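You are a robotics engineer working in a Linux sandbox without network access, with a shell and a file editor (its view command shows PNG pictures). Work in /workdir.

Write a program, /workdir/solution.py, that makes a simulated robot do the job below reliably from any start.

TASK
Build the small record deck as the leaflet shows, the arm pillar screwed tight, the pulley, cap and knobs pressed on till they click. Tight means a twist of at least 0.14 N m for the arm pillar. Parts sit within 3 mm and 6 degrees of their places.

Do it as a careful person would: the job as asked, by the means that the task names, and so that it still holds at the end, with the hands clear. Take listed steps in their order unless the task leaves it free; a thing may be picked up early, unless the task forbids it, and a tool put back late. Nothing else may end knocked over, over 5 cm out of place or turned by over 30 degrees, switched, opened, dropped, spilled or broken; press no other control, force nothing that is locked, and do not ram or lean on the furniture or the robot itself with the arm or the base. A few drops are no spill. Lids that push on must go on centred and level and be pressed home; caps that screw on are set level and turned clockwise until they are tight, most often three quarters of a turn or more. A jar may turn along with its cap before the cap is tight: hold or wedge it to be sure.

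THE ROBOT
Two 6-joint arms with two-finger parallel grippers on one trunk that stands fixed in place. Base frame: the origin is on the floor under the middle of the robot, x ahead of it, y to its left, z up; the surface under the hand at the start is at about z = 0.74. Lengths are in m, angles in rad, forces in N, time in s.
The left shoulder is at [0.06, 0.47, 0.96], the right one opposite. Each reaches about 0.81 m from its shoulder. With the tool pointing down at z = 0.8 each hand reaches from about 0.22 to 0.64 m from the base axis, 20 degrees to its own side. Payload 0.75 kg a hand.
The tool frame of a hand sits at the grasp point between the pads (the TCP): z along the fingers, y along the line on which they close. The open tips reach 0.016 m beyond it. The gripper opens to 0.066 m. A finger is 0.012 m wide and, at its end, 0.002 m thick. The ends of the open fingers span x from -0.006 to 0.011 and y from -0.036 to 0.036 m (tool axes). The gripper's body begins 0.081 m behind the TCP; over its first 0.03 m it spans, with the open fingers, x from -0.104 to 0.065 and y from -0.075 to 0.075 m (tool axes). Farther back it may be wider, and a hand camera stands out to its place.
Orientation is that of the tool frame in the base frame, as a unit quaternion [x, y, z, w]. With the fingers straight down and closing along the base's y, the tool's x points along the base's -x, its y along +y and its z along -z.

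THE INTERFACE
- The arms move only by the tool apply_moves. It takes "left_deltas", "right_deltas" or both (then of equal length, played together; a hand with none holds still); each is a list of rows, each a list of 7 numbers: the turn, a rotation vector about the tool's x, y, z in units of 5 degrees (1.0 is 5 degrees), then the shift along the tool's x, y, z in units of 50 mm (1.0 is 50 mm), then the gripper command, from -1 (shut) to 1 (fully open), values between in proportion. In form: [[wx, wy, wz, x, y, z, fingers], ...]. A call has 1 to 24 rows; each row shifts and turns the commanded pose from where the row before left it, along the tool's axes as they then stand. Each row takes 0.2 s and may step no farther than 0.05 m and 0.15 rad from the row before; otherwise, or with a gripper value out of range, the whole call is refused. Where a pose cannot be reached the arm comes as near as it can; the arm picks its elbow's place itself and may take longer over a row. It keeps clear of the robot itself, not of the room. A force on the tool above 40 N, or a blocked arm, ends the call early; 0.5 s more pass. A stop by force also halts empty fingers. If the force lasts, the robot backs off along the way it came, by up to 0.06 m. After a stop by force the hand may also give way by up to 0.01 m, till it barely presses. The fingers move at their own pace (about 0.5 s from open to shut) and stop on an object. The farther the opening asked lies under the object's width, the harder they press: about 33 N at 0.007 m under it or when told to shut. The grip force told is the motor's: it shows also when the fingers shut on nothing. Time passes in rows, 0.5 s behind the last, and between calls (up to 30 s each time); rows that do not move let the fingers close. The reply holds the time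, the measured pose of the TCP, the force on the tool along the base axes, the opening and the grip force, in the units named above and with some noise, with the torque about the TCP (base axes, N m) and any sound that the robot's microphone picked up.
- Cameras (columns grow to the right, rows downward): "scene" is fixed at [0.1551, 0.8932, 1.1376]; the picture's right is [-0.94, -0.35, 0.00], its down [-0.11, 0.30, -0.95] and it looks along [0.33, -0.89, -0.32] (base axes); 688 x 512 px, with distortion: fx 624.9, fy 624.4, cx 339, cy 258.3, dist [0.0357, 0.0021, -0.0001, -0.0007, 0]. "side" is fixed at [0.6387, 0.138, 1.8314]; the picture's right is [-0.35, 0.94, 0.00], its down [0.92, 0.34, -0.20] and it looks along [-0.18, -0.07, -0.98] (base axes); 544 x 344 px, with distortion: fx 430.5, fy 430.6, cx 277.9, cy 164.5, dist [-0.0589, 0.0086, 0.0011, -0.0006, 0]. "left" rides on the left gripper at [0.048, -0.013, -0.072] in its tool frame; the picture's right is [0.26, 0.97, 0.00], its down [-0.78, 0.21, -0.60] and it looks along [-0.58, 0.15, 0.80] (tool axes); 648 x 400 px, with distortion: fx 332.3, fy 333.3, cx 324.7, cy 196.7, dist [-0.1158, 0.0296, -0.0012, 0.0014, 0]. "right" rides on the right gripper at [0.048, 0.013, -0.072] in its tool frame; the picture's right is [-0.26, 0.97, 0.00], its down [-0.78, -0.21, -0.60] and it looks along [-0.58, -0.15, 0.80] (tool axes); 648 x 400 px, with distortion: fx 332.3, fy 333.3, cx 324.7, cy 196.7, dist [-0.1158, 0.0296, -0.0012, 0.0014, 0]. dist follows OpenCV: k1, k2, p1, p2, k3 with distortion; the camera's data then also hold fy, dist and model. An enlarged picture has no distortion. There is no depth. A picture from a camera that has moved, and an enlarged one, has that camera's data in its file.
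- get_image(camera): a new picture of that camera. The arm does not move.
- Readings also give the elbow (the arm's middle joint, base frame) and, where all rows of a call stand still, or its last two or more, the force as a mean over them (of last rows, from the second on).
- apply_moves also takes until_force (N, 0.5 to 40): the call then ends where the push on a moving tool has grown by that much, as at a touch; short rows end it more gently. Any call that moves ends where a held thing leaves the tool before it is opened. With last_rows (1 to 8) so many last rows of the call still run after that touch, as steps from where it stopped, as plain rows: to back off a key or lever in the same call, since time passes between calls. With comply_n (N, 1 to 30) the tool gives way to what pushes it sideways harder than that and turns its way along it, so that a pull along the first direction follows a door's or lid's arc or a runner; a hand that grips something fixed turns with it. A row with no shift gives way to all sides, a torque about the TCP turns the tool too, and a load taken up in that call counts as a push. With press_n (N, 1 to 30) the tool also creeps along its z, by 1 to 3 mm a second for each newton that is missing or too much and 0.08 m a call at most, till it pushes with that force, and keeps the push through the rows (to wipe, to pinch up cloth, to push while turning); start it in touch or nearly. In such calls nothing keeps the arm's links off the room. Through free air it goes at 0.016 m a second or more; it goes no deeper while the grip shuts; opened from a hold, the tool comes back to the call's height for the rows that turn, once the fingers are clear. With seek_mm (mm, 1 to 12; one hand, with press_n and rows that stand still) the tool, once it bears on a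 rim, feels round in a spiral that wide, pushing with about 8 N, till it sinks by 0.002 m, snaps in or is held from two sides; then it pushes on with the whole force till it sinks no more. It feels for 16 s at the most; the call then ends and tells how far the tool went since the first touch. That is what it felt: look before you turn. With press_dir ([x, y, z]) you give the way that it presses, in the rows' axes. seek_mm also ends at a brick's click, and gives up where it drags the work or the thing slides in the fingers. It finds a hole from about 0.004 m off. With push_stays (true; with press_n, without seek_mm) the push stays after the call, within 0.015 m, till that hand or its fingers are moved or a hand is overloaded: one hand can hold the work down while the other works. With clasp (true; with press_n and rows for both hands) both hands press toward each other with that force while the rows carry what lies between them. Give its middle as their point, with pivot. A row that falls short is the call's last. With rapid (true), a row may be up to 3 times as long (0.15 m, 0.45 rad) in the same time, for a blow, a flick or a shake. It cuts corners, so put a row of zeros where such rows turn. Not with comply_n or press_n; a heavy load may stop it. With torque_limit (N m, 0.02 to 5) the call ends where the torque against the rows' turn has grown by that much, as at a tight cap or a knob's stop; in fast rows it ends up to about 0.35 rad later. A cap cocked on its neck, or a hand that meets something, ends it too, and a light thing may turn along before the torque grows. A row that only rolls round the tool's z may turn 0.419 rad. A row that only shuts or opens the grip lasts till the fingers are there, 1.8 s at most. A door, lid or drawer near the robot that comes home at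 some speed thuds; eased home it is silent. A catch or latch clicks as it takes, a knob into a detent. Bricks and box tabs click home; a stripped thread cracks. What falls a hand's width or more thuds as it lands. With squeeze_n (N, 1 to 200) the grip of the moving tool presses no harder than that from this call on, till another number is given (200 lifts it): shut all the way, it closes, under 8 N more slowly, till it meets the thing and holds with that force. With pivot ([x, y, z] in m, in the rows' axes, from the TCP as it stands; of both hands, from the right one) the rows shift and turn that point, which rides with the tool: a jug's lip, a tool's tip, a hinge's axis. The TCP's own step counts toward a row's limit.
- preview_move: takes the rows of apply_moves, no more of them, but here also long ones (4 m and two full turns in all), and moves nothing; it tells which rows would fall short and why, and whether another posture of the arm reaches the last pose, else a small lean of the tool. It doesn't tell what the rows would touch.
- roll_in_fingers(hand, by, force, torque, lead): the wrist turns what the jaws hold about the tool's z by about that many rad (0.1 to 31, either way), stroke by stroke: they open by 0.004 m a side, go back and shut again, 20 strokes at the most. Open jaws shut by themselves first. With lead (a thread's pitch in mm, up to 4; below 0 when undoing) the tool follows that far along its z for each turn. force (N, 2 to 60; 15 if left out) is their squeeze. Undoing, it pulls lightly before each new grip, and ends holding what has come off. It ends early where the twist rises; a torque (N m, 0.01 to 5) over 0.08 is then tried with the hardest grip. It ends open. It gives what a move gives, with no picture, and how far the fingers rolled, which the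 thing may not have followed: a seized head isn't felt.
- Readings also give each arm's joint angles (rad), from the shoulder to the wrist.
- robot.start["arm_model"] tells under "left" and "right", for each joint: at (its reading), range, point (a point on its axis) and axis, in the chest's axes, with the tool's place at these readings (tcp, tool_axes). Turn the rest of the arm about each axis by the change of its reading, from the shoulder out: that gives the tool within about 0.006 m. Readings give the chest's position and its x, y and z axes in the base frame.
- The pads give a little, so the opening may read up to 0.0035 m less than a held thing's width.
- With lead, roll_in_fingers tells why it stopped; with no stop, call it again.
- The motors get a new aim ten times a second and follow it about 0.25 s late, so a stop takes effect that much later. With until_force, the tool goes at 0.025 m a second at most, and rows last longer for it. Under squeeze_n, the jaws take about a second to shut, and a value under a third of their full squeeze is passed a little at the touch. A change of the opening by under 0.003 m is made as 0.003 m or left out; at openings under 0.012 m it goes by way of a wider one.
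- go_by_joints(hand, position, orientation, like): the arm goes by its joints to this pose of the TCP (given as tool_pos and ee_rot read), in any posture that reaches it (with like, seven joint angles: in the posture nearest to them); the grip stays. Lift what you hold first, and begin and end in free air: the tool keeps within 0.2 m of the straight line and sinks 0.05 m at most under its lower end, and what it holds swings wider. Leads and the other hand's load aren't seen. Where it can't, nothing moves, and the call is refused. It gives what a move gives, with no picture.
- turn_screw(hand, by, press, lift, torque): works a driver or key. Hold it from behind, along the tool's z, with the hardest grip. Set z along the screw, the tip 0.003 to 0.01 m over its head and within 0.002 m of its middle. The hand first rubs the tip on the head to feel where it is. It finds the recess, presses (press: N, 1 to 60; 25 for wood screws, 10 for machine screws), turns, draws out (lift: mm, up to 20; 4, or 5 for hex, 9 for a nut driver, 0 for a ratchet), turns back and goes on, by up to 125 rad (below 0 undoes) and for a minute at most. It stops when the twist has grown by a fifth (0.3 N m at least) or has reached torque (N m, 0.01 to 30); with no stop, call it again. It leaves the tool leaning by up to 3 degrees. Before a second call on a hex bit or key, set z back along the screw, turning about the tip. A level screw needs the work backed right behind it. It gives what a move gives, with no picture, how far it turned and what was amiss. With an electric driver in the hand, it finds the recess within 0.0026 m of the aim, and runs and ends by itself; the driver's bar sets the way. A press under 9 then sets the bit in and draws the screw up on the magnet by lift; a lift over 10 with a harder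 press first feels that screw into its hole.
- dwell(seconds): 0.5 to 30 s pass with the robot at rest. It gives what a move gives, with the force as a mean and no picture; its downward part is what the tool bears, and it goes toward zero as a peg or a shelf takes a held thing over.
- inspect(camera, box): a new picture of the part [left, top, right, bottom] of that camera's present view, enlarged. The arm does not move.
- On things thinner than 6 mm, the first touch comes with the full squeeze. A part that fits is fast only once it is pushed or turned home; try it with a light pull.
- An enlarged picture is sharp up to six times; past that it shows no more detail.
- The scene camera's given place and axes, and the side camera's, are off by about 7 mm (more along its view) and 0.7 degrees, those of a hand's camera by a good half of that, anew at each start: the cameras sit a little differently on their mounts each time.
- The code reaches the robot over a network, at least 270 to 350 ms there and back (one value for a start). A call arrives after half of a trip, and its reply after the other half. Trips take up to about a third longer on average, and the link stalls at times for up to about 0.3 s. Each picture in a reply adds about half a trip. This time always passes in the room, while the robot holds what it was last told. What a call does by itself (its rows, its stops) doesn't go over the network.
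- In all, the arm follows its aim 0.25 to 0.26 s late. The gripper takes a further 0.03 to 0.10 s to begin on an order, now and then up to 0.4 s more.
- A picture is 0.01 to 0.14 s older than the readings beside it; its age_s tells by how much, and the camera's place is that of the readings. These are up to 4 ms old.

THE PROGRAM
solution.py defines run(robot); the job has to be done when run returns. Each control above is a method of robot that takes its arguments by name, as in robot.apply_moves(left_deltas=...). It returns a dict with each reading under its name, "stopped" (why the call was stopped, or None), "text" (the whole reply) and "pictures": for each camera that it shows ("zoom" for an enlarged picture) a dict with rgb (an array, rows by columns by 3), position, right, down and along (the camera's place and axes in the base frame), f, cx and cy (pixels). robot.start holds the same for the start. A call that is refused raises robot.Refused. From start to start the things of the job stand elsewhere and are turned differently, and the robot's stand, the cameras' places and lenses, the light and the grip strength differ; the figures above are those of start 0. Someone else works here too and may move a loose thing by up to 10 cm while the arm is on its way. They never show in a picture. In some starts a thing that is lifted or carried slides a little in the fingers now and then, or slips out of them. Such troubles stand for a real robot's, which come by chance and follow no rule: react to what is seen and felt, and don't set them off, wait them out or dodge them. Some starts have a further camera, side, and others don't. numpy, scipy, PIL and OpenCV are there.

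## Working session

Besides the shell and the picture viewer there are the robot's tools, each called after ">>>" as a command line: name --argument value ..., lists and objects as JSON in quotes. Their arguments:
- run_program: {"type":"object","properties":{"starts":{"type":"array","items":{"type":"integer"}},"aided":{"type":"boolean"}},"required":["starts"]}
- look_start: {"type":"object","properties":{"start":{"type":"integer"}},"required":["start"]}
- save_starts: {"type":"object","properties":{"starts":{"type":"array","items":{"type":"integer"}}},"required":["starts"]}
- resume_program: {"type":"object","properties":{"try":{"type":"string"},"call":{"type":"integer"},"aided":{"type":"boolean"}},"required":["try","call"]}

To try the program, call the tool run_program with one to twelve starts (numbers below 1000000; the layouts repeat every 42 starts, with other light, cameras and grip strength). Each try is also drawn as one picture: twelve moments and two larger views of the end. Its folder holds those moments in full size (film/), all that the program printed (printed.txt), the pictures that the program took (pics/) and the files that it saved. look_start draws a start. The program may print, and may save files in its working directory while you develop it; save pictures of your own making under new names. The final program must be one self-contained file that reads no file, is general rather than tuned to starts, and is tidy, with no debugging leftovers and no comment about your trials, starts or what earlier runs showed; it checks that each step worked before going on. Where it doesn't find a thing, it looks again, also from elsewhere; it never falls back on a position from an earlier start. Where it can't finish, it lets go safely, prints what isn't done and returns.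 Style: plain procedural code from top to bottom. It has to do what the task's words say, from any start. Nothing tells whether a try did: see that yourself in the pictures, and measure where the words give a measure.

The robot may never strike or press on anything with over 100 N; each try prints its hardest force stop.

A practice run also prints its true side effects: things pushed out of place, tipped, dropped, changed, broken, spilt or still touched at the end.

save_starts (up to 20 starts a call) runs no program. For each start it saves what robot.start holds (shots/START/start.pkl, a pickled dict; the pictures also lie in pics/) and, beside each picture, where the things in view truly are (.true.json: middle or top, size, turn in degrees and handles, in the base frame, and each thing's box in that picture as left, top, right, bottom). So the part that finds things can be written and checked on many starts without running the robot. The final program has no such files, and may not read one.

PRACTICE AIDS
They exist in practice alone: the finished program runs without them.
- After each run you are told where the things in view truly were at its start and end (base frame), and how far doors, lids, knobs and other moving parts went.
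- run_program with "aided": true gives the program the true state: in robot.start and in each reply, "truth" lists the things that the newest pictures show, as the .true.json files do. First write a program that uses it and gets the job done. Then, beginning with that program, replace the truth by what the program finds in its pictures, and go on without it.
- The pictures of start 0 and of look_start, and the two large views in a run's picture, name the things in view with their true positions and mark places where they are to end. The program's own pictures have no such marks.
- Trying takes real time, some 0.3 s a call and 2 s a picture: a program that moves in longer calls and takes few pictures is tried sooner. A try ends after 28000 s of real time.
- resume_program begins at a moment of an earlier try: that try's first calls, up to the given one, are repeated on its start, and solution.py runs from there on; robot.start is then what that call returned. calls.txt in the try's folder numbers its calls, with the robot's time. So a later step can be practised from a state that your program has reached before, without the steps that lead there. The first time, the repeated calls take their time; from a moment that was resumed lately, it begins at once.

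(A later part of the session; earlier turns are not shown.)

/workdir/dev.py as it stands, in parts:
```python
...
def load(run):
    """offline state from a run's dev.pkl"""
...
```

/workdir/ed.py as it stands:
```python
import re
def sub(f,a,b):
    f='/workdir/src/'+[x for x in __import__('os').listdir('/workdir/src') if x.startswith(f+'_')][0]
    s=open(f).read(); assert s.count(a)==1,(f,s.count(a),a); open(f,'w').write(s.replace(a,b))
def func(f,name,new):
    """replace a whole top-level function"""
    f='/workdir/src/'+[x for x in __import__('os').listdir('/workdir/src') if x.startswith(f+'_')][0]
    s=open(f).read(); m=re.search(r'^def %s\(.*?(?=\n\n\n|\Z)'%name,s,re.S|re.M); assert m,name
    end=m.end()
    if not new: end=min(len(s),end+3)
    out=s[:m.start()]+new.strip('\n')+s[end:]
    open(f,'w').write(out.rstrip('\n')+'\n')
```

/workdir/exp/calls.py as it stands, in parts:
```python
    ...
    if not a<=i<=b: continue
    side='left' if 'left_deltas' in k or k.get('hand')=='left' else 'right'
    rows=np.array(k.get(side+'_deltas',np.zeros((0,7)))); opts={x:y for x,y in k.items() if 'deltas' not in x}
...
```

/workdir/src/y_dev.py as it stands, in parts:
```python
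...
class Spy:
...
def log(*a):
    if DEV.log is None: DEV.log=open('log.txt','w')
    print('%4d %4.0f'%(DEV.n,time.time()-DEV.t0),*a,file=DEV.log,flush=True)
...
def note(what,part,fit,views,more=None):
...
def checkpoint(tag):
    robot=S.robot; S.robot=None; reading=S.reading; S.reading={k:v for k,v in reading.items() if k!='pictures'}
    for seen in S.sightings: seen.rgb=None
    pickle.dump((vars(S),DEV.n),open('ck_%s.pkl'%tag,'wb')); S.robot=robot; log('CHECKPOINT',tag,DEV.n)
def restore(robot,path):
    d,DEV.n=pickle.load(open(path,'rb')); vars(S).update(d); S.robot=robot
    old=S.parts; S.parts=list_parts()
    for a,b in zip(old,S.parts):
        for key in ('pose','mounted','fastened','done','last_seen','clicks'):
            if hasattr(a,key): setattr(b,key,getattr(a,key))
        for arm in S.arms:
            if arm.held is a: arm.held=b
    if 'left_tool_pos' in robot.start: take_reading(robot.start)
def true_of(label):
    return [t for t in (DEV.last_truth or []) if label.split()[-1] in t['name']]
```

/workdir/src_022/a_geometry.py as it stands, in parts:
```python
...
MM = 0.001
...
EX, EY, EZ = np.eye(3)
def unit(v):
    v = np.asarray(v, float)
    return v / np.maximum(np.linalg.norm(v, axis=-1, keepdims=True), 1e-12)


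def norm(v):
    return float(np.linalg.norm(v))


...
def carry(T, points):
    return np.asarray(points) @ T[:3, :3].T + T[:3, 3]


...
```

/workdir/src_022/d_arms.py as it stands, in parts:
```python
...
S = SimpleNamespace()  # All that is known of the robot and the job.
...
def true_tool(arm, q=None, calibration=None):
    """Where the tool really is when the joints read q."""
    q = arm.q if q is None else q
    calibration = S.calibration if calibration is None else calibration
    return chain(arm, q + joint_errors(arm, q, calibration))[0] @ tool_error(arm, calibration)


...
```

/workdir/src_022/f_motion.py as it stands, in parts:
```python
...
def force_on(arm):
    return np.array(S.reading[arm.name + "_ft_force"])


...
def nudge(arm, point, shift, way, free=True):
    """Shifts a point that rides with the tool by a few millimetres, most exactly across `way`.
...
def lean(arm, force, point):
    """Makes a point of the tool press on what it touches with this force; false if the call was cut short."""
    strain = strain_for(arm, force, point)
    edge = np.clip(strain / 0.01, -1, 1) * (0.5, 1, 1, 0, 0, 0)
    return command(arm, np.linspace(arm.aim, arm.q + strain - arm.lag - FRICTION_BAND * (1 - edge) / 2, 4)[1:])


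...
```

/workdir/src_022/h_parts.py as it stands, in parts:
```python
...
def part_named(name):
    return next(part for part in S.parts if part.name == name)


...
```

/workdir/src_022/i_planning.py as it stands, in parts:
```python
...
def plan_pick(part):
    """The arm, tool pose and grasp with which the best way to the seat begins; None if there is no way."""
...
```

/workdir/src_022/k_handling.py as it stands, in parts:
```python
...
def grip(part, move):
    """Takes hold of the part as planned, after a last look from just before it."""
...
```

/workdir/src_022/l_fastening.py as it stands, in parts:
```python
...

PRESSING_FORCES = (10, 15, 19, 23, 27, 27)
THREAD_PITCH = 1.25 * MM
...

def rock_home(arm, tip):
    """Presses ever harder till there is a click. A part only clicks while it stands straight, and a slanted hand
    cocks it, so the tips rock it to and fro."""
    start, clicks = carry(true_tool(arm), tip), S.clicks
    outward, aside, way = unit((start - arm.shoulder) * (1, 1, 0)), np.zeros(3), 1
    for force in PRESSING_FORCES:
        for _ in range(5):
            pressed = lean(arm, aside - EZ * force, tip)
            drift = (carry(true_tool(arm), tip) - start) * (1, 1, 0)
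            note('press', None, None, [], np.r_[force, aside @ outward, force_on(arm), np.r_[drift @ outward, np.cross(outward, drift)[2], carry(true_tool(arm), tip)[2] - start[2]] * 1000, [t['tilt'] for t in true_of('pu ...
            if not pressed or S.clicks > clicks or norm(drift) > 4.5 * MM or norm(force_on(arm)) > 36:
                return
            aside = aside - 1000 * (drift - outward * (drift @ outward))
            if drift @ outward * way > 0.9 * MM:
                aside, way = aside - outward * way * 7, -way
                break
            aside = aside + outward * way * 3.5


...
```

```bash
cd /workdir && cp -r src src_022 && for s in 2 4 8 17 0; do echo "== $s"; egrep "CHECKPOINT|SETBACK|error|heard" runs/022_start$s/log.txt | ./sq | sed -E 's/CHECKPOINT //; s/! apply_moves None //; s/#[0-9]+ //' | cut -c1-70 | tr '\n' ';' ; echo; done; ls runs/022_start2
```

```text
== 2
74 0pulley 74;110 error pulley [1.2 0.12 0.11];129 error pulley [1.39 0.31 0.03];140 heard: snap;145 error pulley [0.07 0.13 0.1];146 1idler 146;181 error idler [0.23 0.39 0.23];182 2spindle 182;218 error spindle [0.54 0.36 0.18];219 3platter 219;254 error platter [0.33 0.84 0.16];255 4rest 255;285 error rest [-0.06 1.09 1.06];286 5pillar 286;317 error pillar [5.51 0.51 0.23];395 error pillar [0.52 0.08 0.21];396 6arm 396;428 error arm [0.95 0.23 0.46];429 7cap 429;453 heard: snap;459 error cap [0.71 0.24 0.09];460 8headshell 460;499 error headshell [-1.91 1.56 1.66];502 error headshell [-1.85 1.46 1.73];512 SETBACK headshell it did not sit right;538 error headshell [-1.88 1.32 1.58];541 error headshell [-0.86 0.83 2.81];542 9counterweight 542;594 error counterweight [-0.19 0.06 0.34];595 10weight 595;625 error weight [0.23 0.12 0.07];626 11knob 626;661 error knob [1.55 0.61 0.16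];669 heard: snap;674 error knob [0.22 0.41 0.16];675 12knob 675;706 error knob [1.79 0.49 0.17];720 error knob [1.93 0.69 0.18];735 error knob [2. 0.31 0.14];751 error knob [1.98 0.69 0.19];765 error knob [1.96 0.38 0.14];779 error knob [1.85 0.31 0.14];782 error knob [1.74 0.44 0.14];
== 4
74 0pulley 74;102 heard: snap;108 error pulley [-0.27 0.27 0.26];109 1idler 109;166 error idler [0.05 0.14 0.35];167 2spindle 167;202 error spindle [-0.05 0.26 0.59];203 3platter 203;242 error platter [-0.09 0.52 0.18];243 4rest 243;274 error rest [0.03 0.79 1.1];275 5pillar 275;308 error pillar [5.63 0.56 0.17];396 error pillar [0.28 0.65 0.24];397 6arm 397;430 error arm [0.53 0.73 0.79];431 7cap 431;460 error cap [2.05 0.22 0.07];472 heard: snap;477 error cap [0.91 0.24 0.15];478 8headshell 478;486 SETBACK headshell it is no longer where it was;568 SETBACK headshell it did not go on;630 error headshell [-1.01 0.66 2.];631 9counterweight 631;670 SETBACK counterweight the plinth is not where it was;677 error counterweight [2.81 0.22 0.43];680 error counterweight [2.88 0.13 0.22];694 SETBACK counterweight it did not sit right;757 SETBACK counterweight it did not go on;784 error counterweight [-0.36 0.18 0.38];785 10weight 785;815 error weight [0.14 0.83 0.07];816 11knob 816;852 error knob [1.52 0.19 0.3];868 error knob [1.65 0.34 0.25];882 heard: snap;887 error knob [0.76 0.44 0.22];888 12knob 888;921 error knob [1.94 0.44 0.3];928 heard: snap;933 error knob [0.54 0.38 0.21];
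== 8
74 0pulley 74;102 heard: snap;109 error pulley [-0.04 0.28 0.12];110 1idler 110;146 error idler [0.37 0.41 0.27];147 2spindle 147;182 error spindle [0.24 0.22 0.51];183 3platter 183;220 error platter [0.12 0.6 0.22];221 4rest 221;251 error rest [0.13 1.08 1.22];252 5pillar 252;284 error pillar [5.16 0.63 0.26];357 error pillar [0.05 0.84 0.31];358 6arm 358;393 error arm [0.65 0.51 0.56];394 7cap 394;436 error cap [1.6 0.36 0.17];452 error cap [1.66 0.33 0.17];466 heard: snap;469 error cap [1.64 0.47 0.07];470 8headshell 470;508 error headshell [0.65 2.27 3.9];511 error headshell [0.64 1.55 2.25];512 9counterweight 512;549 error counterweight [-0.23 0.4 0.39];550 10weight 550;580 error weight [0.21 0.54 0.21];581 11knob 581;621 error knob [1.59 0.44 0.4];628 heard: snap;633 error knob [0.71 0.11 0.38];634 12knob 634;665 error knob [2.05 0.6 0.28];677 heard: snap;682 error knob [1.13 0.87 0.33];
== 17
76 0pulley 76;110 error pulley [1.4 0.56 0.12];126 error pulley [0.93 0.54 0.18];141 heard: snap;146 error pulley [-0.33 0.46 0.28];147 1idler 147;181 error idler [0.13 0.8 0.21];182 2spindle 182;214 error spindle [0.11 0.46 0.56];215 3platter 215;250 error platter [0.1 1.01 0.16];251 4rest 251;267 SETBACK rest it is not seen between the fingers;277 SETBACK rest it is not seen between the fingers;287 SETBACK rest it is not seen between the fingers;349 error rest [-0.07 0.84 1.];350 5pillar 350;375 SETBACK pillar the arm was stopped;565 SETBACK pillar it cannot be found;747 SETBACK pillar it cannot be found;933 SETBACK pillar it cannot be found;1124 SETBACK pillar it is no longer where it was;1216 error pillar [5.13 0.49 0.05];1249 SETBACK pillar the arm was stopped;1261 error pillar [3.46 0.4 0.05];1317 error pillar [0.24 0.44 0.08];1318 6arm 1318;1351 error arm [0.71 0.76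 0.95];1352 7cap 1352;1381 error cap [1.73 0.29 0.14];1389 heard: snap;1394 error cap [0.51 0.19 0.13];1395 8headshell 1395;1457 error headshell [-1.36 1.62 2.76];1458 9counterweight 1458;1499 error counterweight [-0.19 0.62 0.28];1500 10weight 1500;1533 error weight [0.18 0.63 0.16];1534 11knob 1534;1578 error knob [1.94 0.78 0.17];1593 error knob [1.9 0.49 0.09];1609 heard: snap;1614 error knob [0.6 0.43 0.13];1615 12knob 1615;1649 error knob [2.19 0.44 0.14];1662 heard: snap;1670 error knob [0.92 0.36 0.11];
== 0
74 0pulley 74;110 error pulley [1.07 0.05 0.23];124 heard: snap;129 error pulley [-0.01 0.36 0.21];130 1idler 130;170 error idler [0.14 0.13 0.17];171 2spindle 171;203 error spindle [0.29 0.04 0.44];204 3platter 204;223 SETBACK platter it does not come away;262 error platter [0.26 0.55 0.16];263 4rest 263;281 SETBACK rest the plinth is not where it was;306 error rest [0.32 0.44 0.44];307 5pillar 307;345 error pillar [5.68 0.52 0.2];421 error pillar [0.66 0.75 0.05];422 6arm 422;462 error arm [20.07 3.03 14.16];471 error arm [20.53 2.81 13.76];481 SETBACK arm it did not sit right;508 error arm [1.25 0.51 0.63];509 7cap 509;536 heard: snap;541 error cap [0.91 0.29 0.11];542 8headshell 542;625 error headshell [-1.88 1.31 2.28];628 error headshell [-1.79 1.25 2.76];629 9counterweight 629;677 error counterweight [-0.17 0.24 0.22];678 10weight 678;707 error weight [0.19 0.16 0.11];708 11knob 708;770 error knob [1.42 0.64 0.06];783 heard: snap;788 error knob [0.26 0.32 0.02];789 12knob 789;826 error knob [2.05 0.8 0.16];834 heard: snap;839 error knob [0.95 0.91 0.12];
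calls.pkl
calls.txt
ck_0pulley.pkl
ck_10weight.pkl
ck_11knob.pkl
ck_12knob.pkl
ck_1idler.pkl
ck_2spindle.pkl
ck_3platter.pkl
ck_4rest.pkl
ck_5pillar.pkl
ck_6arm.pkl
ck_7cap.pkl
ck_8headshell.pkl
ck_9counterweight.pkl
dev.pkl
film
film.png
log.txt
n
pics
printed.txt
solution.py
```

View /workdir/runs/022_start2/film.png

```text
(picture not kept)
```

```bash
cd /workdir && cat > exp/tr.py <<'EOF'
# tr.py RUN name [a b]: true pose of a thing in the plinth frame whenever it changes
import pickle,sys,numpy as np
np.set_printoptions(precision=1,suppress=True,linewidth=200)
calls=pickle.load(open('/workdir/runs/%s/calls.pkl'%sys.argv[1],'rb'))
a,b=(int(sys.argv[3]),int(sys.argv[4])) if len(sys.argv)>3 else (0,1e9)
pl=None; last={}
for i,(name,k,r) in enumerate(calls,1):
    for t in r.get('truth') or []:
        if 'plinth' in t['name']: pl=t
    if pl is None or not a<=i<=b: continue
    for j,t in enumerate([t for t in r.get('truth') or [] if sys.argv[2] in t['name']]):
        y=np.radians(pl['yaw']); R=np.array([[np.cos(y),-np.sin(y),0],[np.sin(y),np.cos(y),0],[0,0,1]])
        c=np.array(t['centre'])*1000; rel=(c-np.array(pl['centre'])*1000*(1,1,0)-(0,0,786))@R
        if not any(np.abs(c-o).max()<0.25 and abs(t.get('tilt',0)-ot)<1 for o,ot in last.get('s',[])[-4:]):
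            last.setdefault('s',[]).append((c,t.get('tilt',0))); print(i,c,'rel',rel,'yaw',t['yaw'],'tilt',t.get('tilt'))
EOF
python3 - <<'EOF'
import pickle
c=pickle.load(open('/workdir/runs/022_start2/calls.pkl','rb'))
t=[r['truth'] for n,k,r in c if r.get('truth')]
print(len(t),len(c)); print([x for x in t[-1] if 'knob' in x['name']][:1])
EOF
W=130 ./lg 022_start2 12knob zzz 'plinth|close|measure|seated' | cut -c1-110 | head -70
```

```text
783 783
[{'name': 'deck knob', 'centre': [0.319, -0.053, 0.796], 'size': [0.022, 0.022, 0.016], 'yaw': 32.0, 'tilt': 0, 'foot_top_z': [0.788, 0.804]}]
675 CHECKPOINT 12knob 675
679 #463 examine knob merit 0.65 edge 0.77 n 437 at [335.82 -459.43 761.07] axis [-0.01 -0.01 1.] 
679 #464 plan knob ('right', 1, (0.11), (0.11))
697 #482 slide knob [7.5 9.13 -0.38 -0.41 0. -0.8 0.7 12.1]
698 #483 slide knob [4. 4.01 -0.44 -0.19 0. -1.4 1.8 3.3]
699 #484 slide knob [-2. 1.53 -0.6 -0.5 0. -4.8 -2. 14.9]
700 #485 slide knob [-3. 1.15 -0.62 -0.5 0. -4.9 -2.7 17.3]
706 #489 error knob [1.79 0.49 0.17]
720 #501 error knob [1.93 0.69 0.18]
735 #514 error knob [2. 0.31 0.14]
751 #528 error knob [1.98 0.69 0.19]
765 #540 error knob [1.96 0.38 0.14]
779 #552 error knob [1.85 0.31 0.14]
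782 #556 error knob [1.74 0.44 0.14]
```

```bash
cd /workdir && egrep "press|touch" runs/022_start2/log.txt | awk '$1>706 && $1<752' | ./sq | sed -E 's/#[0-9]+ //; s/plinth//' | cut -c1-110; echo; egrep "press|touch" runs/022_start8/log.txt | awk '$1>436 && $1<469' | ./sq | sed -E 's/#[0-9]+ //; s/plinth//' | cut -c1-110; python3 exp/tr.py 022_start8 cap 400 700
```

```text
710 touch  [0.1 1.8 2.9 0.28 0.66 -1.48]
711 touch  [1.5 -0.2 8.6 0.19 0.56 -1.87]
712 press  [10. 0. 2.1 1.3 16.3 0.02 -0.15 0.01 0.]
713 press  [10. 3.5 -1.7 -2.9 13. 0.02 -0. 0.01 0.]
714 press  [10. 7. -7.7 -7.8 10.9 0.23 -0.07 -0. 0.]
715 press  [10. 10.5 -3.6 -3.1 0.8 7.4 0.16 1.09 0.]
725 touch  [1.1 0.7 2.4 0.52 -0.42 -1.62]
726 touch  [-0.2 0.8 7. 0.43 -0.53 -2.02]
727 press  [10. 0. 1.4 2.4 17.9 0.34 -0.14 -0.08 0.]
728 press  [10. 3.5 -2.1 -2.2 16.8 0.35 -0.15 -0.08 0.]
729 press  [10. 7. -9. -7.6 13.9 0.5 -0.01 -0.07 0.]
730 press  [10. 10.5 -3.8 -2.9 1.5 7.2 -0.24 0.85 0.]
741 touch  [-0.5 0.6 1.6 1.36 -0.33 -1.5]
742 touch  [-0.2 -0.6 12.5 1.69 -0.61 -2.]
743 press  [10. 0. 2.7 2.2 18.4 0.18 -0.45 -0.15 0.]
744 press  [10. 3.5 -1.5 -1.6 17.1 0.2 -0.45 -0.25 0.]
745 press  [10. 7. -8.6 -10.7 15.7 0.49 -0.15 -0.25 0.]
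746 press  [10. 10.5 -1.6 -2.6 2.4 7.49 1.05 0.68 0.]

440 touch  [6.7 5.1 0.6 -0.18 -0.56 -0.89]
441 touch  [6.4 4.7 2.3 0.37 -0.33 -1.1]
442 touch  [5.8 3.5 4.9 0.43 -0.42 -1.11]
443 press  [10. 0. 1.4 -0.4 16.3 -0.26 -0.06 -0.5 0.]
444 press  [10. 3.5 0.8 1.7 16.4 -0.09 -0.02 -0.5 0.]
445 press  [10. 7. -9.3 -6.7 12. 0.13 -0.04 -0.2 0.]
446 press  [10. 10.5 -9.9 -6.3 11.8 0.42 -0.22 -0.12 0.]
447 press  [10. 14. -6.2 -3.8 9.8 4.9 -0.63 -0.06 0.]
457 touch  [1.8 0.4 2.2 0.17 0.19 -1.11]
458 touch  [1.8 1.5 8.3 0.29 0.32 -1.31]
459 press  [10. 0. 5.5 4.7 17. -0.13 0.11 -0.3 0.]
460 press  [10. 3.5 3.3 1.7 17.6 0.03 0.15 -0.3 0.]
461 press  [10. 7. -6. -3.3 14.1 0.22 0.02 -0.21 0.]
462 press  [10. 10.5 -10.4 -5.8 12.8 0.47 -0.15 -0.21 0.]
463 press  [10. 14. -7.3 -4. 8.9 4.34 -0.17 0.05 0.]
464 press  [15. 7. 3. 0.3 21.6 4.95 -0.07 -0.37 0.]
400 [ 380. -382.  757.] rel [297. -75. -29.] yaw 2.0 tilt 0
418 [ 383. -381.  772.] rel [296. -72. -14.] yaw 1.0 tilt 1
419 [ 384. -381.  787.] rel [296. -71.   1.] yaw 1.0 tilt 1
421 [ 509. -191.  858.] rel [106.  54.  72.] yaw 21.0 tilt 0
424 [ 509. -191.  849.] rel [106.  54.  63.] yaw 21.0 tilt 0
425 [ 508. -191.  849.] rel [106.  53.  63.] yaw 21.0 tilt 0
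426 [ 509. -191.  845.] rel [106.  54.  59.] yaw 21.0 tilt 1
427 [ 510. -190.  840.] rel [105.  55.  54.] yaw 21.0 tilt 1
428 [ 510. -190.  837.] rel [105.  55.  51.] yaw 19.0 tilt 9
429 [ 510. -190.  834.] rel [105.  55.  48.] yaw 19.0 tilt 9
430 [ 510. -190.  834.] rel [105.  55.  48.] yaw 19.0 tilt 8
431 [ 510. -190.  836.] rel [105.  55.  50.] yaw 19.0 tilt 9
432 [ 510. -190.  835.] rel [105.  55.  49.] yaw 21.0 tilt 0
443 [ 510. -190.  834.] rel [105.  55.  48.] yaw 20.0 tilt 1
445 [ 510. -190.  834.] rel [105.  55.  48.] yaw 20.0 tilt 0
447 [ 510. -190.  835.] rel [105.  55.  49.] yaw 20.0 tilt 1
```

```bash
cd /workdir && cat > exp/pr.py <<'EOF'
# pr.py RUN...: the press sequences with the true tilt of the pressed part
import pickle,sys,re,numpy as np
for run in sys.argv[1:]:
    calls=pickle.load(open('/workdir/runs/%s/calls.pkl'%run,'rb'))
    n0=0; part=None; out=[]
    lines=open('/workdir/runs/%s/log.txt'%run).read().split('\n')
    for l in lines:
        if 'CHECKPOINT' in l: part=re.sub(r'\d','',l.split()[3])
        m=re.match(r'\s*(\d+)\s+\d+ #\d+ (press|touch|lean) \w+\s+\[(.*)\]',l)
        if 'heard' in l: out.append('SNAP')
        if ' error ' in l and out: print(run[4:],part,' '.join(out)); out=[]
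        if m and m[2]=='press':
            i=int(m[1]); v=np.array(m[3].split(),float); name,k,r=calls[i-1]; side='left' if 'left_deltas' in k else 'right'
            p=np.array(r[side+'_tool_pos']); t=min([t for t in r['truth'] if part in t['name']] or [None],key=lambda t:t and np.linalg.norm(np.array(t['centre'])-p))
            q=r[side+'_ee_rot']; from scipy.spatial.transform import Rotation as R
            if not any('(' in o for o in out): out.append('(%s tilt %d)'%(side[0],np.degrees(np.arccos(-R.from_quat(q).as_matrix()[2,2]))))
            out.append('%d/%.0f:F%.0f,d%.1f,t%s'%(v[0],v[1],v[4],v[5],t and t['tilt']))
EOF
python3 exp/pr.py 022_start{2,4,8,17,0}
```

```text
start2 pulley (r tilt 3) 10/0:F17,d-0.1,t1 10/4:F15,d-0.1,t1 10/7:F12,d0.1,t1 10/10:F12,d0.4,t1 10/14:F7,d5.4,t1
start2 pulley (r tilt 3) 10/0:F16,d-0.0,t0 10/4:F14,d0.0,t0 10/7:F13,d0.2,t0 10/10:F12,d3.0,t1 SNAP 15/4:F20,d2.5,t0
start2 cap SNAP
start2 knob SNAP (r tilt 3) 10/0:F15,d0.1,t0
start2 knob (r tilt 3) 10/0:F16,d0.0,t0 10/4:F13,d0.0,t0 10/7:F11,d0.2,t0 10/10:F1,d7.4,t0
start2 knob (r tilt 3) 10/0:F18,d0.3,t1 10/4:F17,d0.3,t1 10/7:F14,d0.5,t0 10/10:F2,d7.2,t0
start2 knob (r tilt 3) 10/0:F18,d0.2,t1 10/4:F17,d0.2,t2 10/7:F16,d0.5,t1 10/10:F2,d7.5,t0
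start2 knob (r tilt 3) 10/0:F18,d0.2,t0 10/4:F16,d0.3,t0 10/7:F13,d0.6,t1 10/10:F1,d7.0,t0
start2 knob (r tilt 3) 10/0:F16,d-0.0,t0 10/4:F16,d0.1,t0 10/7:F12,d0.3,t1 10/10:F1,d7.0,t0
start4 pulley SNAP
start4 cap (r tilt 9) 10/0:F13,d-0.6,t1 10/4:F17,d-0.3,t0 10/7:F12,d0.0,t0 10/10:F17,d1.0,t3 SNAP 15/4:F17,d0.8,t4
start4 knob (l tilt 2) 10/0:F19,d0.6,t0 10/4:F14,d0.3,t0 10/7:F14,d0.8,t0 10/10:F15,d0.9,t0 10/14:F9,d5.5,t1
start4 knob (l tilt 2) 10/0:F16,d-0.5,t1 10/4:F18,d-0.7,t1 10/7:F13,d-0.3,t1 10/10:F14,d0.0,t1 10/14:F12,d3.9,t1 15/7:F20,d4.0,t1 SNAP 15/4:F22,d3.5,t0
start4 knob SNAP (r tilt 0) 10/0:F16,d-0.4,t0
start8 pulley SNAP
start8 cap (r tilt 1) 10/0:F16,d-0.3,t1 10/4:F16,d-0.1,t1 10/7:F12,d0.1,t0 10/10:F12,d0.4,t0 10/14:F10,d4.9,t1
start8 cap (r tilt 0) 10/0:F17,d-0.1,t0 10/4:F18,d0.0,t0 10/7:F14,d0.2,t0 10/10:F13,d0.5,t0 10/14:F9,d4.3,t1 15/7:F22,d5.0,t1 SNAP
start8 knob SNAP (l tilt 1) 10/0:F12,d-0.5,t0
start8 knob (r tilt 0) 10/0:F14,d-0.1,t0 10/4:F12,d-0.3,t0 10/7:F9,d0.2,t0 10/10:F8,d3.6,t0 15/4:F16,d3.4,t1 SNAP 15/-0:F18,d3.0,t0
start17 pulley (l tilt 10) 10/0:F15,d-0.8,t5 10/4:F16,d-0.8,t5 10/7:F11,d0.0,t1 10/10:F9,d3.1,t2 15/4:F19,d4.3,t7
start17 pulley (l tilt 11) 10/0:F15,d-0.2,t1 10/4:F15,d-0.2,t1 10/7:F13,d0.1,t2 10/10:F9,d2.1,t5 15/4:F19,d2.3,t6 15/0:F21,d2.0,t6 SNAP 15/-4:F21,d1.1,t0
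start17 cap SNAP (r tilt 12) 10/0:F14,d-1.1,t2
start17 knob (l tilt 1) 10/0:F18,d0.4,t0 10/4:F15,d0.4,t0 10/7:F14,d0.7,t0 10/10:F12,d0.7,t0 10/14:F4,d8.4,t0
start17 knob (l tilt 0) 10/0:F15,d-0.4,t0 10/4:F9,d-0.4,t0 10/7:F7,d-0.1,t0 10/10:F6,d3.0,t0 15/4:F17,d3.0,t0 15/-0:F18,d2.8,t1 SNAP 15/-4:F20,d2.5,t0
start17 knob (r tilt 1) 10/0:F14,d1.1,t1 SNAP 15/-7:F19,d0.6,t0
start0 pulley (r tilt 40) 10/0:F14,d-1.0,t4 10/4:F15,d-1.2,t6 10/7:F14,d-0.7,t5 10/10:F11,d-0.0,t1 10/14:F9,d1.3,t2 SNAP 15/7:F16,d0.8,t0
start0 cap SNAP
start0 knob (l tilt 24) 10/0:F12,d0.2,t4 SNAP 10/4:F18,d0.2,t0
start0 knob SNAP (l tilt 4) 10/0:F16,d0.5,t0
```

```bash
cd /workdir && cat > exp/cl.py <<'EOF'
# cl.py RUN a b [name]: calls with readings and a thing's true pose
import pickle,sys,numpy as np
np.set_printoptions(precision=1,suppress=True,linewidth=200)
calls=pickle.load(open('/workdir/runs/%s/calls.pkl'%sys.argv[1],'rb'))
a,b=int(sys.argv[2]),int(sys.argv[3])
for i,(name,k,r) in enumerate(calls,1):
    if not a<=i<=b: continue
    side='left' if 'left_deltas' in k or k.get('camera')=='left' else 'right'
    tr=[(np.array(t['centre'])*1000).astype(int).tolist()+[int(t['yaw']),t.get('tilt')] for n in sys.argv[4:] for t in r.get('truth') or [] if n in t['name']]
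    if side+'_tool_pos' not in r: print(i,name[:4],*tr); continue
    rows=np.array(k.get(side+'_deltas',np.zeros((0,7))))
    extra=[l for l in r['text'].split('\n') if l and not l.startswith(('left','right','t:','chest'))]
    print(i,side[0],len(rows),np.array(r[side+'_tool_pos'])*1000,'F',np.round(r[side+'_ft_force']),'g%.1f'%(r[side+'_finger_gap']*1000),*tr,r['stopped'] or '',' | '.join(extra)[:160])
EOF
python3 exp/cl.py 022_start8 462 469 cap | ./sq;  python3 exp/cl.py 022_start4 469 477 cap | ./sq; python3 exp/cl.py 022_start2 451 456 cap | ./sq
```

```text
462 r 3 [512.7 -187.5 857.1] F [-10. -6. 13.] g0.0 [510, -190, 834, 20, 0] 
463 r 3 [515.8 -185.6 857.4] F [-7. -4. 9.] g0.0 [510, -190, 835, 20, 1] 
464 r 3 [516.2 -185.2 857.] F [3. 0. 22.] g0.0 [510, -190, 834, 20, 1] 
465 r 3 [516. -185.3 857.5] F [0. -1. 3.] g0.0 [510, -190, 835, 20, 1] 
466 r 6 [516.5 -184.8 876.1] F [-0. -1. -3.] g0.0 [510, -190, 835, 19, 0] heard: snap
467 r 9 [470.6 -206.1 891.9] F [5. 3. -2.] g66.0 [510, -190, 835, 19, 0] 
468 get_ [510, -190, 835, 19, 0]
469 insp [510, -190, 835, 19, 0]
469 r 3 [577.2 -152.8 857.3] F [2. 0. 17.] g0.0 [572, -153, 834, 144, 0] 
470 r 3 [577.1 -152.1 857.7] F [-5. -3. 12.] g0.0 [572, -153, 835, 144, 0] 
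471 r 3 [577.8 -151.5 857.4] F [-2. -3. 17.] g0.0 [573, -153, 834, 144, 3] 
472 r 3 [577.6 -151.6 856.5] F [1. -2. 17.] g0.0 [573, -153, 834, 144, 4] heard: snap
473 r 3 [577.4 -151.7 857.7] F [-0. 0. 0.] g0.0 [572, -153, 834, 144, 0] 
474 r 6 [577.6 -151.7 872.9] F [1. 2. -3.] g0.0 [572, -153, 834, 144, 0] 
475 r 8 [532.5 -172.9 880.4] F [7. 5. -1.] g66.0 [572, -153, 834, 144, 0] 
476 get_ [572, -153, 834, 144, 0]
477 insp [572, -153, 834, 144, 0]
451 r 2 [454.7 -276.6 848.4] F [1. 1. 3.] g17.8 [451, -273, 836, 62, 0] 
452 r 2 [455. -276.5 846.8] F [-3. -3. 16.] g17.8 [451, -273, 834, 62, 0] 
453 r 2 [454.8 -276.7 845.9] F [-2. -1. 16.] g17.8 [451, -273, 833, 62, 0] heard: snap
454 r 3 [454.7 -276.5 845.7] F [1. 1. 5.] g17.8 [451, -273, 833, 62, 0] 
455 r 2 [454.5 -276.3 845.9] F [-2. 0. -1.] g30.7 [451, -273, 833, 62, 0] 
456 r 9 [455.8 -277.3 882.5] F [-1. -0. -3.] g30.7 [451, -273, 833, 62, 0] 
```

```bash
cd /workdir && cat > exp/pull.py <<'EOF'
def run(robot):
    robot=Spy(robot); restore(robot,'/workdir/runs/022_start8/ck_8headshell.pkl')
    part=part_named('cap'); part.done=False
    try:
        move=plan_pick(part); grip(part,move); arm=move.arm
        for k in range(8):
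            nudge(arm,np.zeros(3),EZ*1.5*MM,EZ,free=False)
            log('pull',true_tool(arm)[2,3]*1000,force_on(arm),[(t['centre'],t['tilt']) for t in true_of('cap')])
    except Exception: log(traceback.format_exc())
EOF
./mk exp/pull.py
```

```text
2298 solution.py
```

>>> resume_program --try "022_start8" --call 470 --aided true

```text
start 8: the program ran to its end; ended at 996 s after 14 calls; force stops 0; side effects: rd arm is still touched; picture: runs/023_start8/film.png
truly, at the start (base frame, m): deck plinth middle [0.455, -0.085, 0.776], turned -90.0 degrees; idler wheel middle [0.306, 0.137, 0.756], turned -93.0 degrees; platter spindle middle [0.425, 0.304, 0.785], turned -178.0 degrees; deck platter middle [0.545, 0.22, 0.767], turned -176.0 degrees; record weight middle [0.511, -0.389, 0.758], turned -72.0 degrees; arm rest middle [0.42, -0.42, 0.776], turned -90.0 degrees; tone arm middle [0.503, -0.28, 0.77], turned -90.0 degrees; counterweight middle [0.618, -0.389, 0.762], turned 101.0 degrees; headshell middle [0.529, -0.316, 0.76], turned 88.0 degrees; motor pulley middle [0.587, 0.097, 0.757], turned -88.0 degrees; arm pillar middle [0.323, -0.421, 0.763], turned -47.0 degrees; pivot cap middle [0.353, -0.328, 0.757], turned 5.0 degrees; deck knob middle [0.328, -0.045, 0.758], turned 117.0 degrees; deck knob middle [0.318, -0.374, 0.758], turned -169.0 degrees; record deck parts board middle [0.465, -0.085, 0.756], turned -90.0 degrees
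truly, at the end (base frame, m): deck plinth middle [0.455, -0.085, 0.776], turned -90.0 degrees; idler wheel middle [0.504, -0.019, 0.795], turned -143.0 degrees; platter spindle middle [0.463, -0.06, 0.799], turned -157.0 degrees; deck platter middle [0.464, -0.06, 0.807], turned -176.0 degrees; record weight middle [0.512, -0.389, 0.758], turned -72.0 degrees; arm rest middle [0.435, -0.19, 0.798], turned -90.0 degrees; tone arm middle [0.473, -0.19, 0.82], turned -91.0 degrees; counterweight middle [0.619, -0.389, 0.762], turned 101.0 degrees; headshell middle [0.53, -0.315, 0.76], turned 88.0 degrees; motor pulley middle [0.478, -0.01, 0.795], turned -107.0 degrees; arm pillar middle [0.51, -0.19, 0.811], turned -60.0 degrees; pivot cap middle [0.51, -0.19, 0.835], turned 19.0 degrees; deck knob middle [0.329, -0.045, 0.758], turned 117.0 degrees; deck knob middle [0.319, -0.374, 0.758], turned -169.0 degrees; record deck parts board middle [0.466, -0.085, 0.756], turned -90.0 degrees; record deck leaflet middle [0.77, -0.139, 0.873], turned -94.0 degrees
```

```bash
cd /workdir && cat runs/023_start8/log.txt | ./sq
```

```text
472 #1 measure cap merit 0.59 edge 0.64 n 233 moved [1.04 0.62 1.48 -0.06 0.03 -0.] 
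473 #2 close plinth [0.04 -0.39 0. 1.2]
474 #3 close plinth [0.5 -0.38 0. 3.69]
475 #4 close plinth [0.39 -0.28 0. 1.31]
476 #5 closed cap [20.8 -0.2 -0.43 1.01]
477 pull 841.7976879326333 [-7.6 -4.1 -1.2] [([0.51, -0.19, 0.835], 0)]
478 pull 841.9020602536731 [-6. -4.8 -0.3] [([0.51, -0.19, 0.835], 0)]
479 pull 842.0022427653676 [-6.4 -3.7 -0.2] [([0.51, -0.19, 0.835], 0)]
480 pull 842.2003332723863 [-5.3 -4.4 -0.3] [([0.51, -0.19, 0.835], 0)]
481 pull 842.1926145453058 [-5.4 -3.6 -0.9] [([0.51, -0.19, 0.835], 0)]
482 pull 842.2923150969854 [-5.4 -3.1 -1.] [([0.51, -0.19, 0.835], 0)]
483 pull 843.0879271057215 [-8. -4.8 -0.7] [([0.51, -0.19, 0.835], 0)]
484 pull 843.1888911958758 [-7.6 -5. -1.4] [([0.51, -0.19, 0.835], 0)]
```

```bash
cd /workdir && cat > exp/pull.py <<'EOF'
def run(robot):
    robot=Spy(robot); restore(robot,'/workdir/runs/022_start8/ck_8headshell.pkl')
    part=part_named('cap'); part.done=False
    try:
        move=plan_pick(part); grip(part,move); arm=move.arm
        for f in (1,2,3,4,6,8,10,13,16,20):
            lean(arm,EZ*f,np.zeros(3))
            log('pull',f,true_tool(arm)[2,3]*1000,force_on(arm),[(t['centre'],t['tilt']) for t in true_of('cap')+true_of('plinth')])
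            if true_of('cap')[0]['centre'][2]>0.842: break
    except Exception: log(traceback.format_exc())
EOF
./mk exp/pull.py
```

```text
2299 solution.py
```

>>> resume_program --try "022_start8" --call 470 --aided true

```text
start 8: the program ran to its end; ended at 1002 s after 17 calls; force stops 0; side effects: rd button is still touched; picture: runs/024_start8/film.png
truly, at the start (base frame, m): deck plinth middle [0.455, -0.085, 0.776], turned -90.0 degrees; idler wheel middle [0.306, 0.137, 0.756], turned -93.0 degrees; platter spindle middle [0.425, 0.304, 0.785], turned -178.0 degrees; deck platter middle [0.545, 0.22, 0.767], turned -176.0 degrees; record weight middle [0.511, -0.389, 0.758], turned -72.0 degrees; arm rest middle [0.42, -0.42, 0.776], turned -90.0 degrees; tone arm middle [0.503, -0.28, 0.77], turned -90.0 degrees; counterweight middle [0.618, -0.389, 0.762], turned 101.0 degrees; headshell middle [0.529, -0.316, 0.76], turned 88.0 degrees; motor pulley middle [0.587, 0.097, 0.757], turned -88.0 degrees; arm pillar middle [0.323, -0.421, 0.763], turned -47.0 degrees; pivot cap middle [0.353, -0.328, 0.757], turned 5.0 degrees; deck knob middle [0.328, -0.045, 0.758], turned 117.0 degrees; deck knob middle [0.318, -0.374, 0.758], turned -169.0 degrees; record deck parts board middle [0.465, -0.085, 0.756], turned -90.0 degrees
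truly, at the end (base frame, m): deck plinth middle [0.459, -0.082, 0.781], turned -88.0 degrees; platter spindle middle [0.466, -0.055, 0.803], turned -155.0 degrees; deck platter middle [0.466, -0.055, 0.811], turned -174.0 degrees; record weight middle [0.512, -0.389, 0.758], turned -72.0 degrees; arm rest middle [0.442, -0.188, 0.807], turned -87.0 degrees; tone arm middle [0.479, -0.186, 0.828], turned -86.0 degrees; counterweight middle [0.619, -0.389, 0.762], turned 101.0 degrees; headshell middle [0.53, -0.315, 0.76], turned 88.0 degrees; arm pillar middle [0.516, -0.184, 0.82], turned -58.0 degrees; pivot cap middle [0.516, -0.184, 0.845], turned 11.0 degrees; deck knob middle [0.329, -0.045, 0.758], turned 117.0 degrees; deck knob middle [0.319, -0.374, 0.758], turned -169.0 degrees; record deck parts board middle [0.466, -0.085, 0.756], turned -90.0 degrees; record deck leaflet middle [0.77, -0.139, 0.873], turned -94.0 degrees
```

```bash
cd /workdir && egrep 'pull|!' runs/024_start8/log.txt | ./sq
```

```text
478 pull 1 842.3235677399505 [2. 1.3 -1.8] [([0.51, -0.19, 0.835], 0), ([0.455, -0.085, 0.776], 0)]
479 pull 2 843.2241028632541 [1.3 0.3 -3.7] [([0.51, -0.19, 0.835], 1), ([0.455, -0.085, 0.776], 0)]
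480 pull 3 843.3219602270788 [-2.3 -1.6 -10.2] [([0.51, -0.19, 0.835], 1), ([0.455, -0.085, 0.776], 0)]
481 pull 4 843.4204019609223 [-0.3 0.3 -12.3] [([0.51, -0.19, 0.835], 1), ([0.455, -0.085, 0.776], 0)]
482 pull 6 843.6228251189617 [-1.1 -0.7 -14.5] [([0.51, -0.19, 0.835], 1), ([0.455, -0.085, 0.776], 0)]
483 pull 8 844.7199671268075 [-5. -1.2 -15.1] [([0.511, -0.189, 0.836], 1), ([0.456, -0.085, 0.777], 0)]
484 pull 10 845.9134738403371 [-3.3 -1.5 -15.1] [([0.512, -0.189, 0.837], 0), ([0.456, -0.084, 0.777], 0)]
485 pull 13 847.8113669083945 [-3.6 0.2 -14.7] [([0.512, -0.188, 0.839], 0), ([0.457, -0.084, 0.778], 1)]
486 pull 16 849.5100928176217 [0.1 0.5 -17.2] [([0.514, -0.186, 0.84], 0), ([0.457, -0.083, 0.779], 1)]
487 ! apply_moves None heard: pop
487 pull 20 854.3145619381685 [6.8 5.1 -15.2] [([0.516, -0.184, 0.845], 1), ([0.459, -0.082, 0.781], 2)]
```

```bash
cd /workdir && python3 - <<'EOF'
from ed import *
sub('l',"PRESSING_FORCES = (10, 15, 19, 23, 27, 27)","PRESSING_FORCES = (10, 14) + (17,) * 7 + (21,) * 8 + (25,) * 8")
func('l','rock_home','''def rock_home(arm, tip, way):
    """Presses ever harder till there is a click. A part only clicks while it stands straight, and a slanted hand
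    cocks it, so the tips rock it to and fro, less hard than would make them slip."""
    start, clicks = carry(true_tool(arm), tip), S.clicks
    outward, aside = unit((start - arm.shoulder) * (1, 1, 0)), np.zeros(3)
    slant = true_tool(arm)[:3, 2] @ outward
    for force in PRESSING_FORCES:
        pressed = lean(arm, aside - EZ * force, tip)
        drift = (carry(true_tool(arm), tip) - start) * (1, 1, 0)
        note('press', None, None, [], np.r_[force, aside @ outward, force_on(arm), np.r_[drift @ outward, np.cross(outward, drift)[2], carry(true_tool(arm), tip)[2] - start[2]] * 1000, 0])
        if not pressed or S.clicks > clicks or norm(drift) > 4.5 * MM or norm(force_on(arm)) > 36:
            return
        aside = aside - 1000 * (drift - outward * (drift @ outward))
        if drift @ outward * way > 0.9 * MM or aside @ outward * way > (0.4 + 0.5 * slant * way) * force:
            aside, way = aside - outward * way * 7, -way
        elif force > PRESSING_FORCES[0]:
            aside = aside + outward * way * 3.5
''')
sub('l',"rock_home(arm, tip)\n    lean","rock_home(arm, tip, 1 if part.efforts % 2 else -1)\n    lean")
EOF
W=140 ./lg 022_start17 4rest 5pillar 'close |plinth merit|slide' | head -40;  python3 exp/cl.py 022_start17 262 268 rest | ./sq
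```

```text
251 CHECKPOINT 4rest 251
256 #148 examine rest merit 0.42 edge 0.70 n 734 at [425.45 -325.01 778.33] axis [-0.02 -0.01 1.] 
256 #149 plan rest ('right', 1, (0.01), (0.04))
258 #150 measure rest merit 0.29 edge 0.58 n 476 moved [0.23 -0.18 -1.08 -0.46 0.69 0.11] 
262 #154 closed rest [16.8 -0.83 0.14 0.87]
265 #155 measure rest merit 0.42 edge 0.60 n 474 moved [0.33 -0.18 0.16 -0.04 -0.54 -0.12] 
265 #156 measure rest merit 0.42 edge 0.59 n 472 moved [0.34 -0.22 0.14 -0.09 -0.54 -0.09] 
267 #157 measure rest merit 0.19 edge 0.62 n 478 moved [-0.02 0.09 0. 0.02 -0. 0.03] 
267 #158 measure rest merit 0.19 edge 0.62 n 478 moved [-0.03 0.1 0.02 0.03 -0.01 0.02] 
267 #159 SETBACK rest it is not seen between the fingers
277 #162 measure rest merit 0.23 edge 0.64 n 479 moved [0.11 0.17 0.09 0.11 -0.14 0.06] 
277 #163 measure rest merit 0.23 edge 0.64 n 479 moved [0.11 0.19 0.11 0.12 -0.15 0.09] 
277 #164 SETBACK rest it is not seen between the fingers
287 #167 measure rest merit 0.22 edge 0.64 n 479 moved [-0.07 0.21 0.07 0.12 -0.05 0.05] 
287 #168 measure rest merit 0.22 edge 0.64 n 480 moved [-0.07 0.23 0.08 0.14 -0.05 0.08] 
287 #169 SETBACK rest it is not seen between the fingers
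319 #178 examine rest merit 0.50 edge 0.76 n 715 at [452.91 -104.03 794.71] axis [-0.73 -0.68 0.01] 
319 #179 plan rest ('right', 25, (0.82), (1.14))
321 #180 measure rest merit 0.42 edge 0.61 n 336 moved [0.42 0.55 -1.32 0.06 0.22 -0.22] 
327 #186 closed rest [16.8 -0.31 0.22 1.5]
330 #187 measure rest merit 0.60 edge 0.66 n 463 moved [0.02 -0.06 0.28 -0.14 0.19 -0.02] 
330 #188 measure rest merit 0.60 edge 0.65 n 465 moved [0.06 -0.06 0.26 -0.13 0.19 -0.05] 
333 #189 measure rest merit 0.25 edge 0.67 n 464 moved [-0.18 -0.05 -0.05 -0.02 -0.02 0.05] 
333 #190 measure rest merit 0.25 edge 0.67 n 464 moved [-0.18 -0.05 -0.05 -0.02 -0.03 0.04] 
336 #193 measure rest merit 0.23 edge 0.61 n 232 moved [0.62 -0.01 0.18 0.05 -0.28 -0.13] 
336 #194 measure rest merit 0.23 edge 0.61 n 231 moved [0.62 -0.06 0.14 -0.02 -0.25 -0.33] 
337 #195 measure rest merit 0.25 edge 0.67 n 464 moved [0.1 -0.08 0.02 0.01 -0.04 -0.08] 
337 #196 measure rest merit 0.25 edge 0.67 n 464 moved [0.09 -0.09 0.03 0. -0.05 -0.1] 
342 ! apply_moves stopped in row 4 (right hand): it sank and bears again, or is held from two sides; the commanded pose is now the measured 
342 #202 seek rest (array([-0.68, -0.5 , -0.51, -0.]), array([0.2, -0.8, 1.8]), 'stopped in row 4 (right hand): it sank and bears again, or 
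349 #204 measure rest merit 0.38 edge 0.60 n 355 moved [1.05 0.61 -0.06 0.04 -0.96 -0.27] 
349 #205 seated rest [104.39 -18.95 -13.06]
349 #206 error rest [-0.07 0.84 1.]
262 r 2 [431.6 -323.7 788.1] F [1. 1. 8.] g16.8 [430, -325, 776, -90, 0] 
263 r 6 [433.6 -322.8 803.6] F [0. 0. -4.] g16.8 [432, -324, 791, -90, 1] 
264 r 6 [433.6 -322.5 818.4] F [0. 1. -4.] g16.8 [432, -324, 806, -90, 1] 
265 insp [432, -324, 806, -90, 1]
266 r 17 [443.4 -91.1 843.1] F [-4. -3. 1.] g16.8 [443, -95, 830, -90, 1] 
267 insp [443, -95, 830, -90, 1]
268 r 24 [376. -437.5 1139.8] F [4. 1. 3.] g16.8 [378, -438, 1126, -92, 17] 
```

```bash
cd /workdir && W=140 ./lg 022_start17 5pillar 6arm 'plinth edge|turn' | awk '$1<400 || $1>1100' | egrep -v "^1[0-9]+ #[0-9]+ (close|slide)" | head -60;  python3 exp/cl.py 022_start17 371 379 pillar | ./sq
```

```text
350 CHECKPOINT 5pillar 350
354 #207 examine pillar merit 0.53 edge 0.65 n 400 at [399.7 -244.99 766.24] axis [0.43 0.9 0.] 
354 #208 plan pillar ('right', 42, (0.24), (0.46))
357 #209 measure pillar merit 0.49 edge 0.55 n 304 moved [0.55 -0.51 -0.89 -0.42 0.19 0.3] 
358 #210 close plinth [-0.42 1.02 -0.69 4.86]
359 #211 close plinth [-1.03 0.79 -0.27 2.99]
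360 #212 close plinth [-0.32 0.39 -0.21 1.83]
361 #213 closed pillar [24.6 0.3 -0.46 1.53]
364 #214 measure pillar merit 0.46 edge 0.51 n 326 moved [0.08 0.54 -0.35 -0.1 0.07 -0.19] 
364 #215 measure pillar merit 0.46 edge 0.51 n 327 moved [0.07 0.54 -0.35 -0.1 0.07 -0.22] 
367 #216 measure pillar merit 0.46 edge 0.50 n 325 moved [0.01 -0.29 0.2 -0.12 -0.1 0.02] 
367 #217 measure pillar merit 0.43 edge 0.38 n 291 moved [-1.37 2.59 -0.75 5.99 2.53 0.26] 
368 #218 plinth edge 0.80 n 164 moved [0.04 0.08 0.53 0.14 0.04 0.1] 
370 #219 plinth edge 0.80 n 164 moved [0.16 0.09 0.19 0.09 -0.03 0.04] 
370 #220 measure pillar merit 0.45 edge 0.46 n 184 moved [0.12 0.07 0.05 -1.44 -0.08 -0.07] 
370 #221 measure pillar merit 0.46 edge 0.48 n 184 moved [0.05 -0.08 0.17 -1.83 0.31 -0.09] 
370 #222 close plinth [-2.58 -2.31 -0. 20.61]
371 #223 close plinth [-2.76 -5.99 -0.01 19.16]
372 #224 close plinth [-1.94 -8.97 -0.01 17.61]
373 #225 close plinth [-3.46 -1.82 -0. 5.6]
374 #226 close plinth [-4. 1.06 -0. 3.07]
375 ! apply_moves stopped in row 2 (right hand): the held thing left the tool; the commanded pose is now the measured one stopped in row 2 (
375 #227 SETBACK pillar the arm was stopped
381 #228 plinth edge 0.73 n 147 moved [-0.27 -0.57 0.22 -0.02 0.01 -0.37] 
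383 #229 plinth edge 0.79 n 270 moved [0.34 1.06 0.22 0.02 0.03 0.1] 
386 #230 plinth edge 0.63 n 261 moved [-0.49 -0.74 -0.08 0.01 0.05 0.02] 
388 #231 plinth edge 0.68 n 263 moved [-0.31 -0.14 -0.23 -0.01 0.03 0.03] 
390 #232 plinth edge 0.63 n 267 moved [0.18 -0.19 -0.07 -0.03 0.02 -0.1] 
392 #233 plinth edge 0.58 n 117 moved [0.04 0.07 0.02 0.01 -0.01 0.02] 
394 #234 plinth edge 0.70 n 151 moved [0.23 0.29 0.05 0.02 -0.05 0.04] 
396 #235 plinth edge 0.59 n 88 moved [0.19 0.21 0.2 0.03 0.01 -0.03] 
1101 #562 plinth edge 0.77 n 73 moved [0.54 0.01 -0.43 0.05 -0.05 0.06] 
1103 #563 plinth edge 0.00 n 0 moved [0. 0. 0. 0. 0. 0.] 
1105 #564 plinth edge 0.00 n 0 moved [0. 0. 0. 0. 0. 0.] 
1107 #565 plinth edge 0.00 n 0 moved [0. 0. 0. 0. 0. 0.] 
1109 #566 plinth edge 0.00 n 0 moved [0. 0. 0. 0. 0. 0.] 
1111 #567 plinth edge 0.71 n 183 moved [-0.21 0.11 -0.4 0.04 0.04 -0.02] 
1113 #568 plinth edge 0.73 n 13 moved [-0.05 0.03 -0.15 0.02 0. -0.] 
1115 #569 plinth edge 0.82 n 90 moved [-0.3 -0.01 -0.01 0. 0.05 -0.02] 
1121 #570 examine pillar merit 0.17 edge 0.31 n 575 at [700.12 -48.9 755.03] axis [0.03 -0.99 -0.12] 
1121 #571 plan pillar ('right', 19, (0.89), (2.55))
1124 #572 measure pillar merit 0.13 edge 0.17 n 230 moved [-4.85 -4.76 0.38 0.13 -0.11 -0.15] 
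1124 #573 SETBACK pillar it is no longer where it was
1129 #574 examine pillar merit 0.20 edge 0.33 n 301 at [304.45 -316.08 763.57] axis [-0.27 0.93 -0.23] 
1131 #575 plinth edge 0.67 n 157 moved [0.25 -0.01 0.31 0.04 -0.01 -0.03] 
1133 #576 plinth edge 0.60 n 56 moved [-0.03 0.04 0.04 0.01 -0. 0.01] 
1135 #577 plinth edge 0.00 n 0 moved [0. 0. 0. 0. 0. 0.] 
1139 #578 plinth edge 0.79 n 97 moved [-0.46 -0.45 0.17 -0.08 0.06 0.03] 
1145 #579 examine pillar 
1147 #580 plinth edge 0.69 n 240 moved [0.46 -0.06 0.33 0.04 -0.04 -0.06] 
1149 #581 plinth edge 0.68 n 174 moved [0.08 -0.12 -0.31 -0.03 0.02 -0.02] 
1151 #582 plinth edge 0.72 n 52 moved [-0.01 -0.09 -0.1 -0.01 0. 0.] 
1153 #583 plinth edge 0.00 n 0 moved [0. 0. 0. 0. 0. 0.] 
1155 #584 plinth edge 0.00 n 0 moved [0. 0. 0. 0. 0. 0.] 
1157 #585 plinth edge 0.83 n 216 moved [-0.12 0.05 -0.07 0.01 0.04 -0.] 
1159 #586 plinth edge 0.81 n 174 moved [-0.01 -0.12 -0.22 -0.02 0.03 -0.02] 
1163 #587 examine pillar merit 0.57 edge 0.74 n 443 at [466.84 -63.82 801.63] axis [0.88 0.48 0.] 
1163 #588 plan pillar ('right', 30, (1.01), (2.62))
1165 #589 measure pillar merit 0.49 edge 0.63 n 230 moved [0.24 0.42 -0.27 -0.05 0.1 -0.12] 
1174 #596 measure pillar merit 0.39 edge 0.61 n 258 moved [-0.23 -0.03 -0.28 -0.18 0.23 0.23] 
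371 r 2 [526.3 -100.1 840.6] F [0. -1. 21.] g24.8 [523, -90, 822, -93, 173] 
372 r 2 [525.3 -97.7 838.7] F [-1. 3. 27.] g24.6 [522, -88, 822, -95, 169] 
373 r 2 [526.6 -105.2 826.4] F [3. 3. 27.] g24.6 [522, -92, 823, -91, 176] 
374 r 2 [527.1 -108.3 823.7] F [5. 3. 30.] g24.4 [523, -95, 823, -92, 174] 
375 r 2 [523.4 -118.8 799.2] F [2. -0. 0.] g0.0 [515, -87, 806, -65, 139] stopped in row 2 (right hand): the held thing left the tool; the commanded pose is now the measu
376 r 3 [523.3 -119.1 799.3] F [-2. -1. -1.] g0.0 [515, -87, 806, -65, 139] 
377 r 2 [524.3 -119.5 800.3] F [-1. -1. -2.] g38.0 [515, -87, 806, -65, 139] 
378 r 9 [528.2 -145.9 829.7] F [6. 2. -4.] g38.0 [515, -87, 806, -65, 139] 
379 r 21 [333.2 -475.5 1155.8] F [4. 1. 2.] g38.0 [515, -87, 806, -65, 139] 
```

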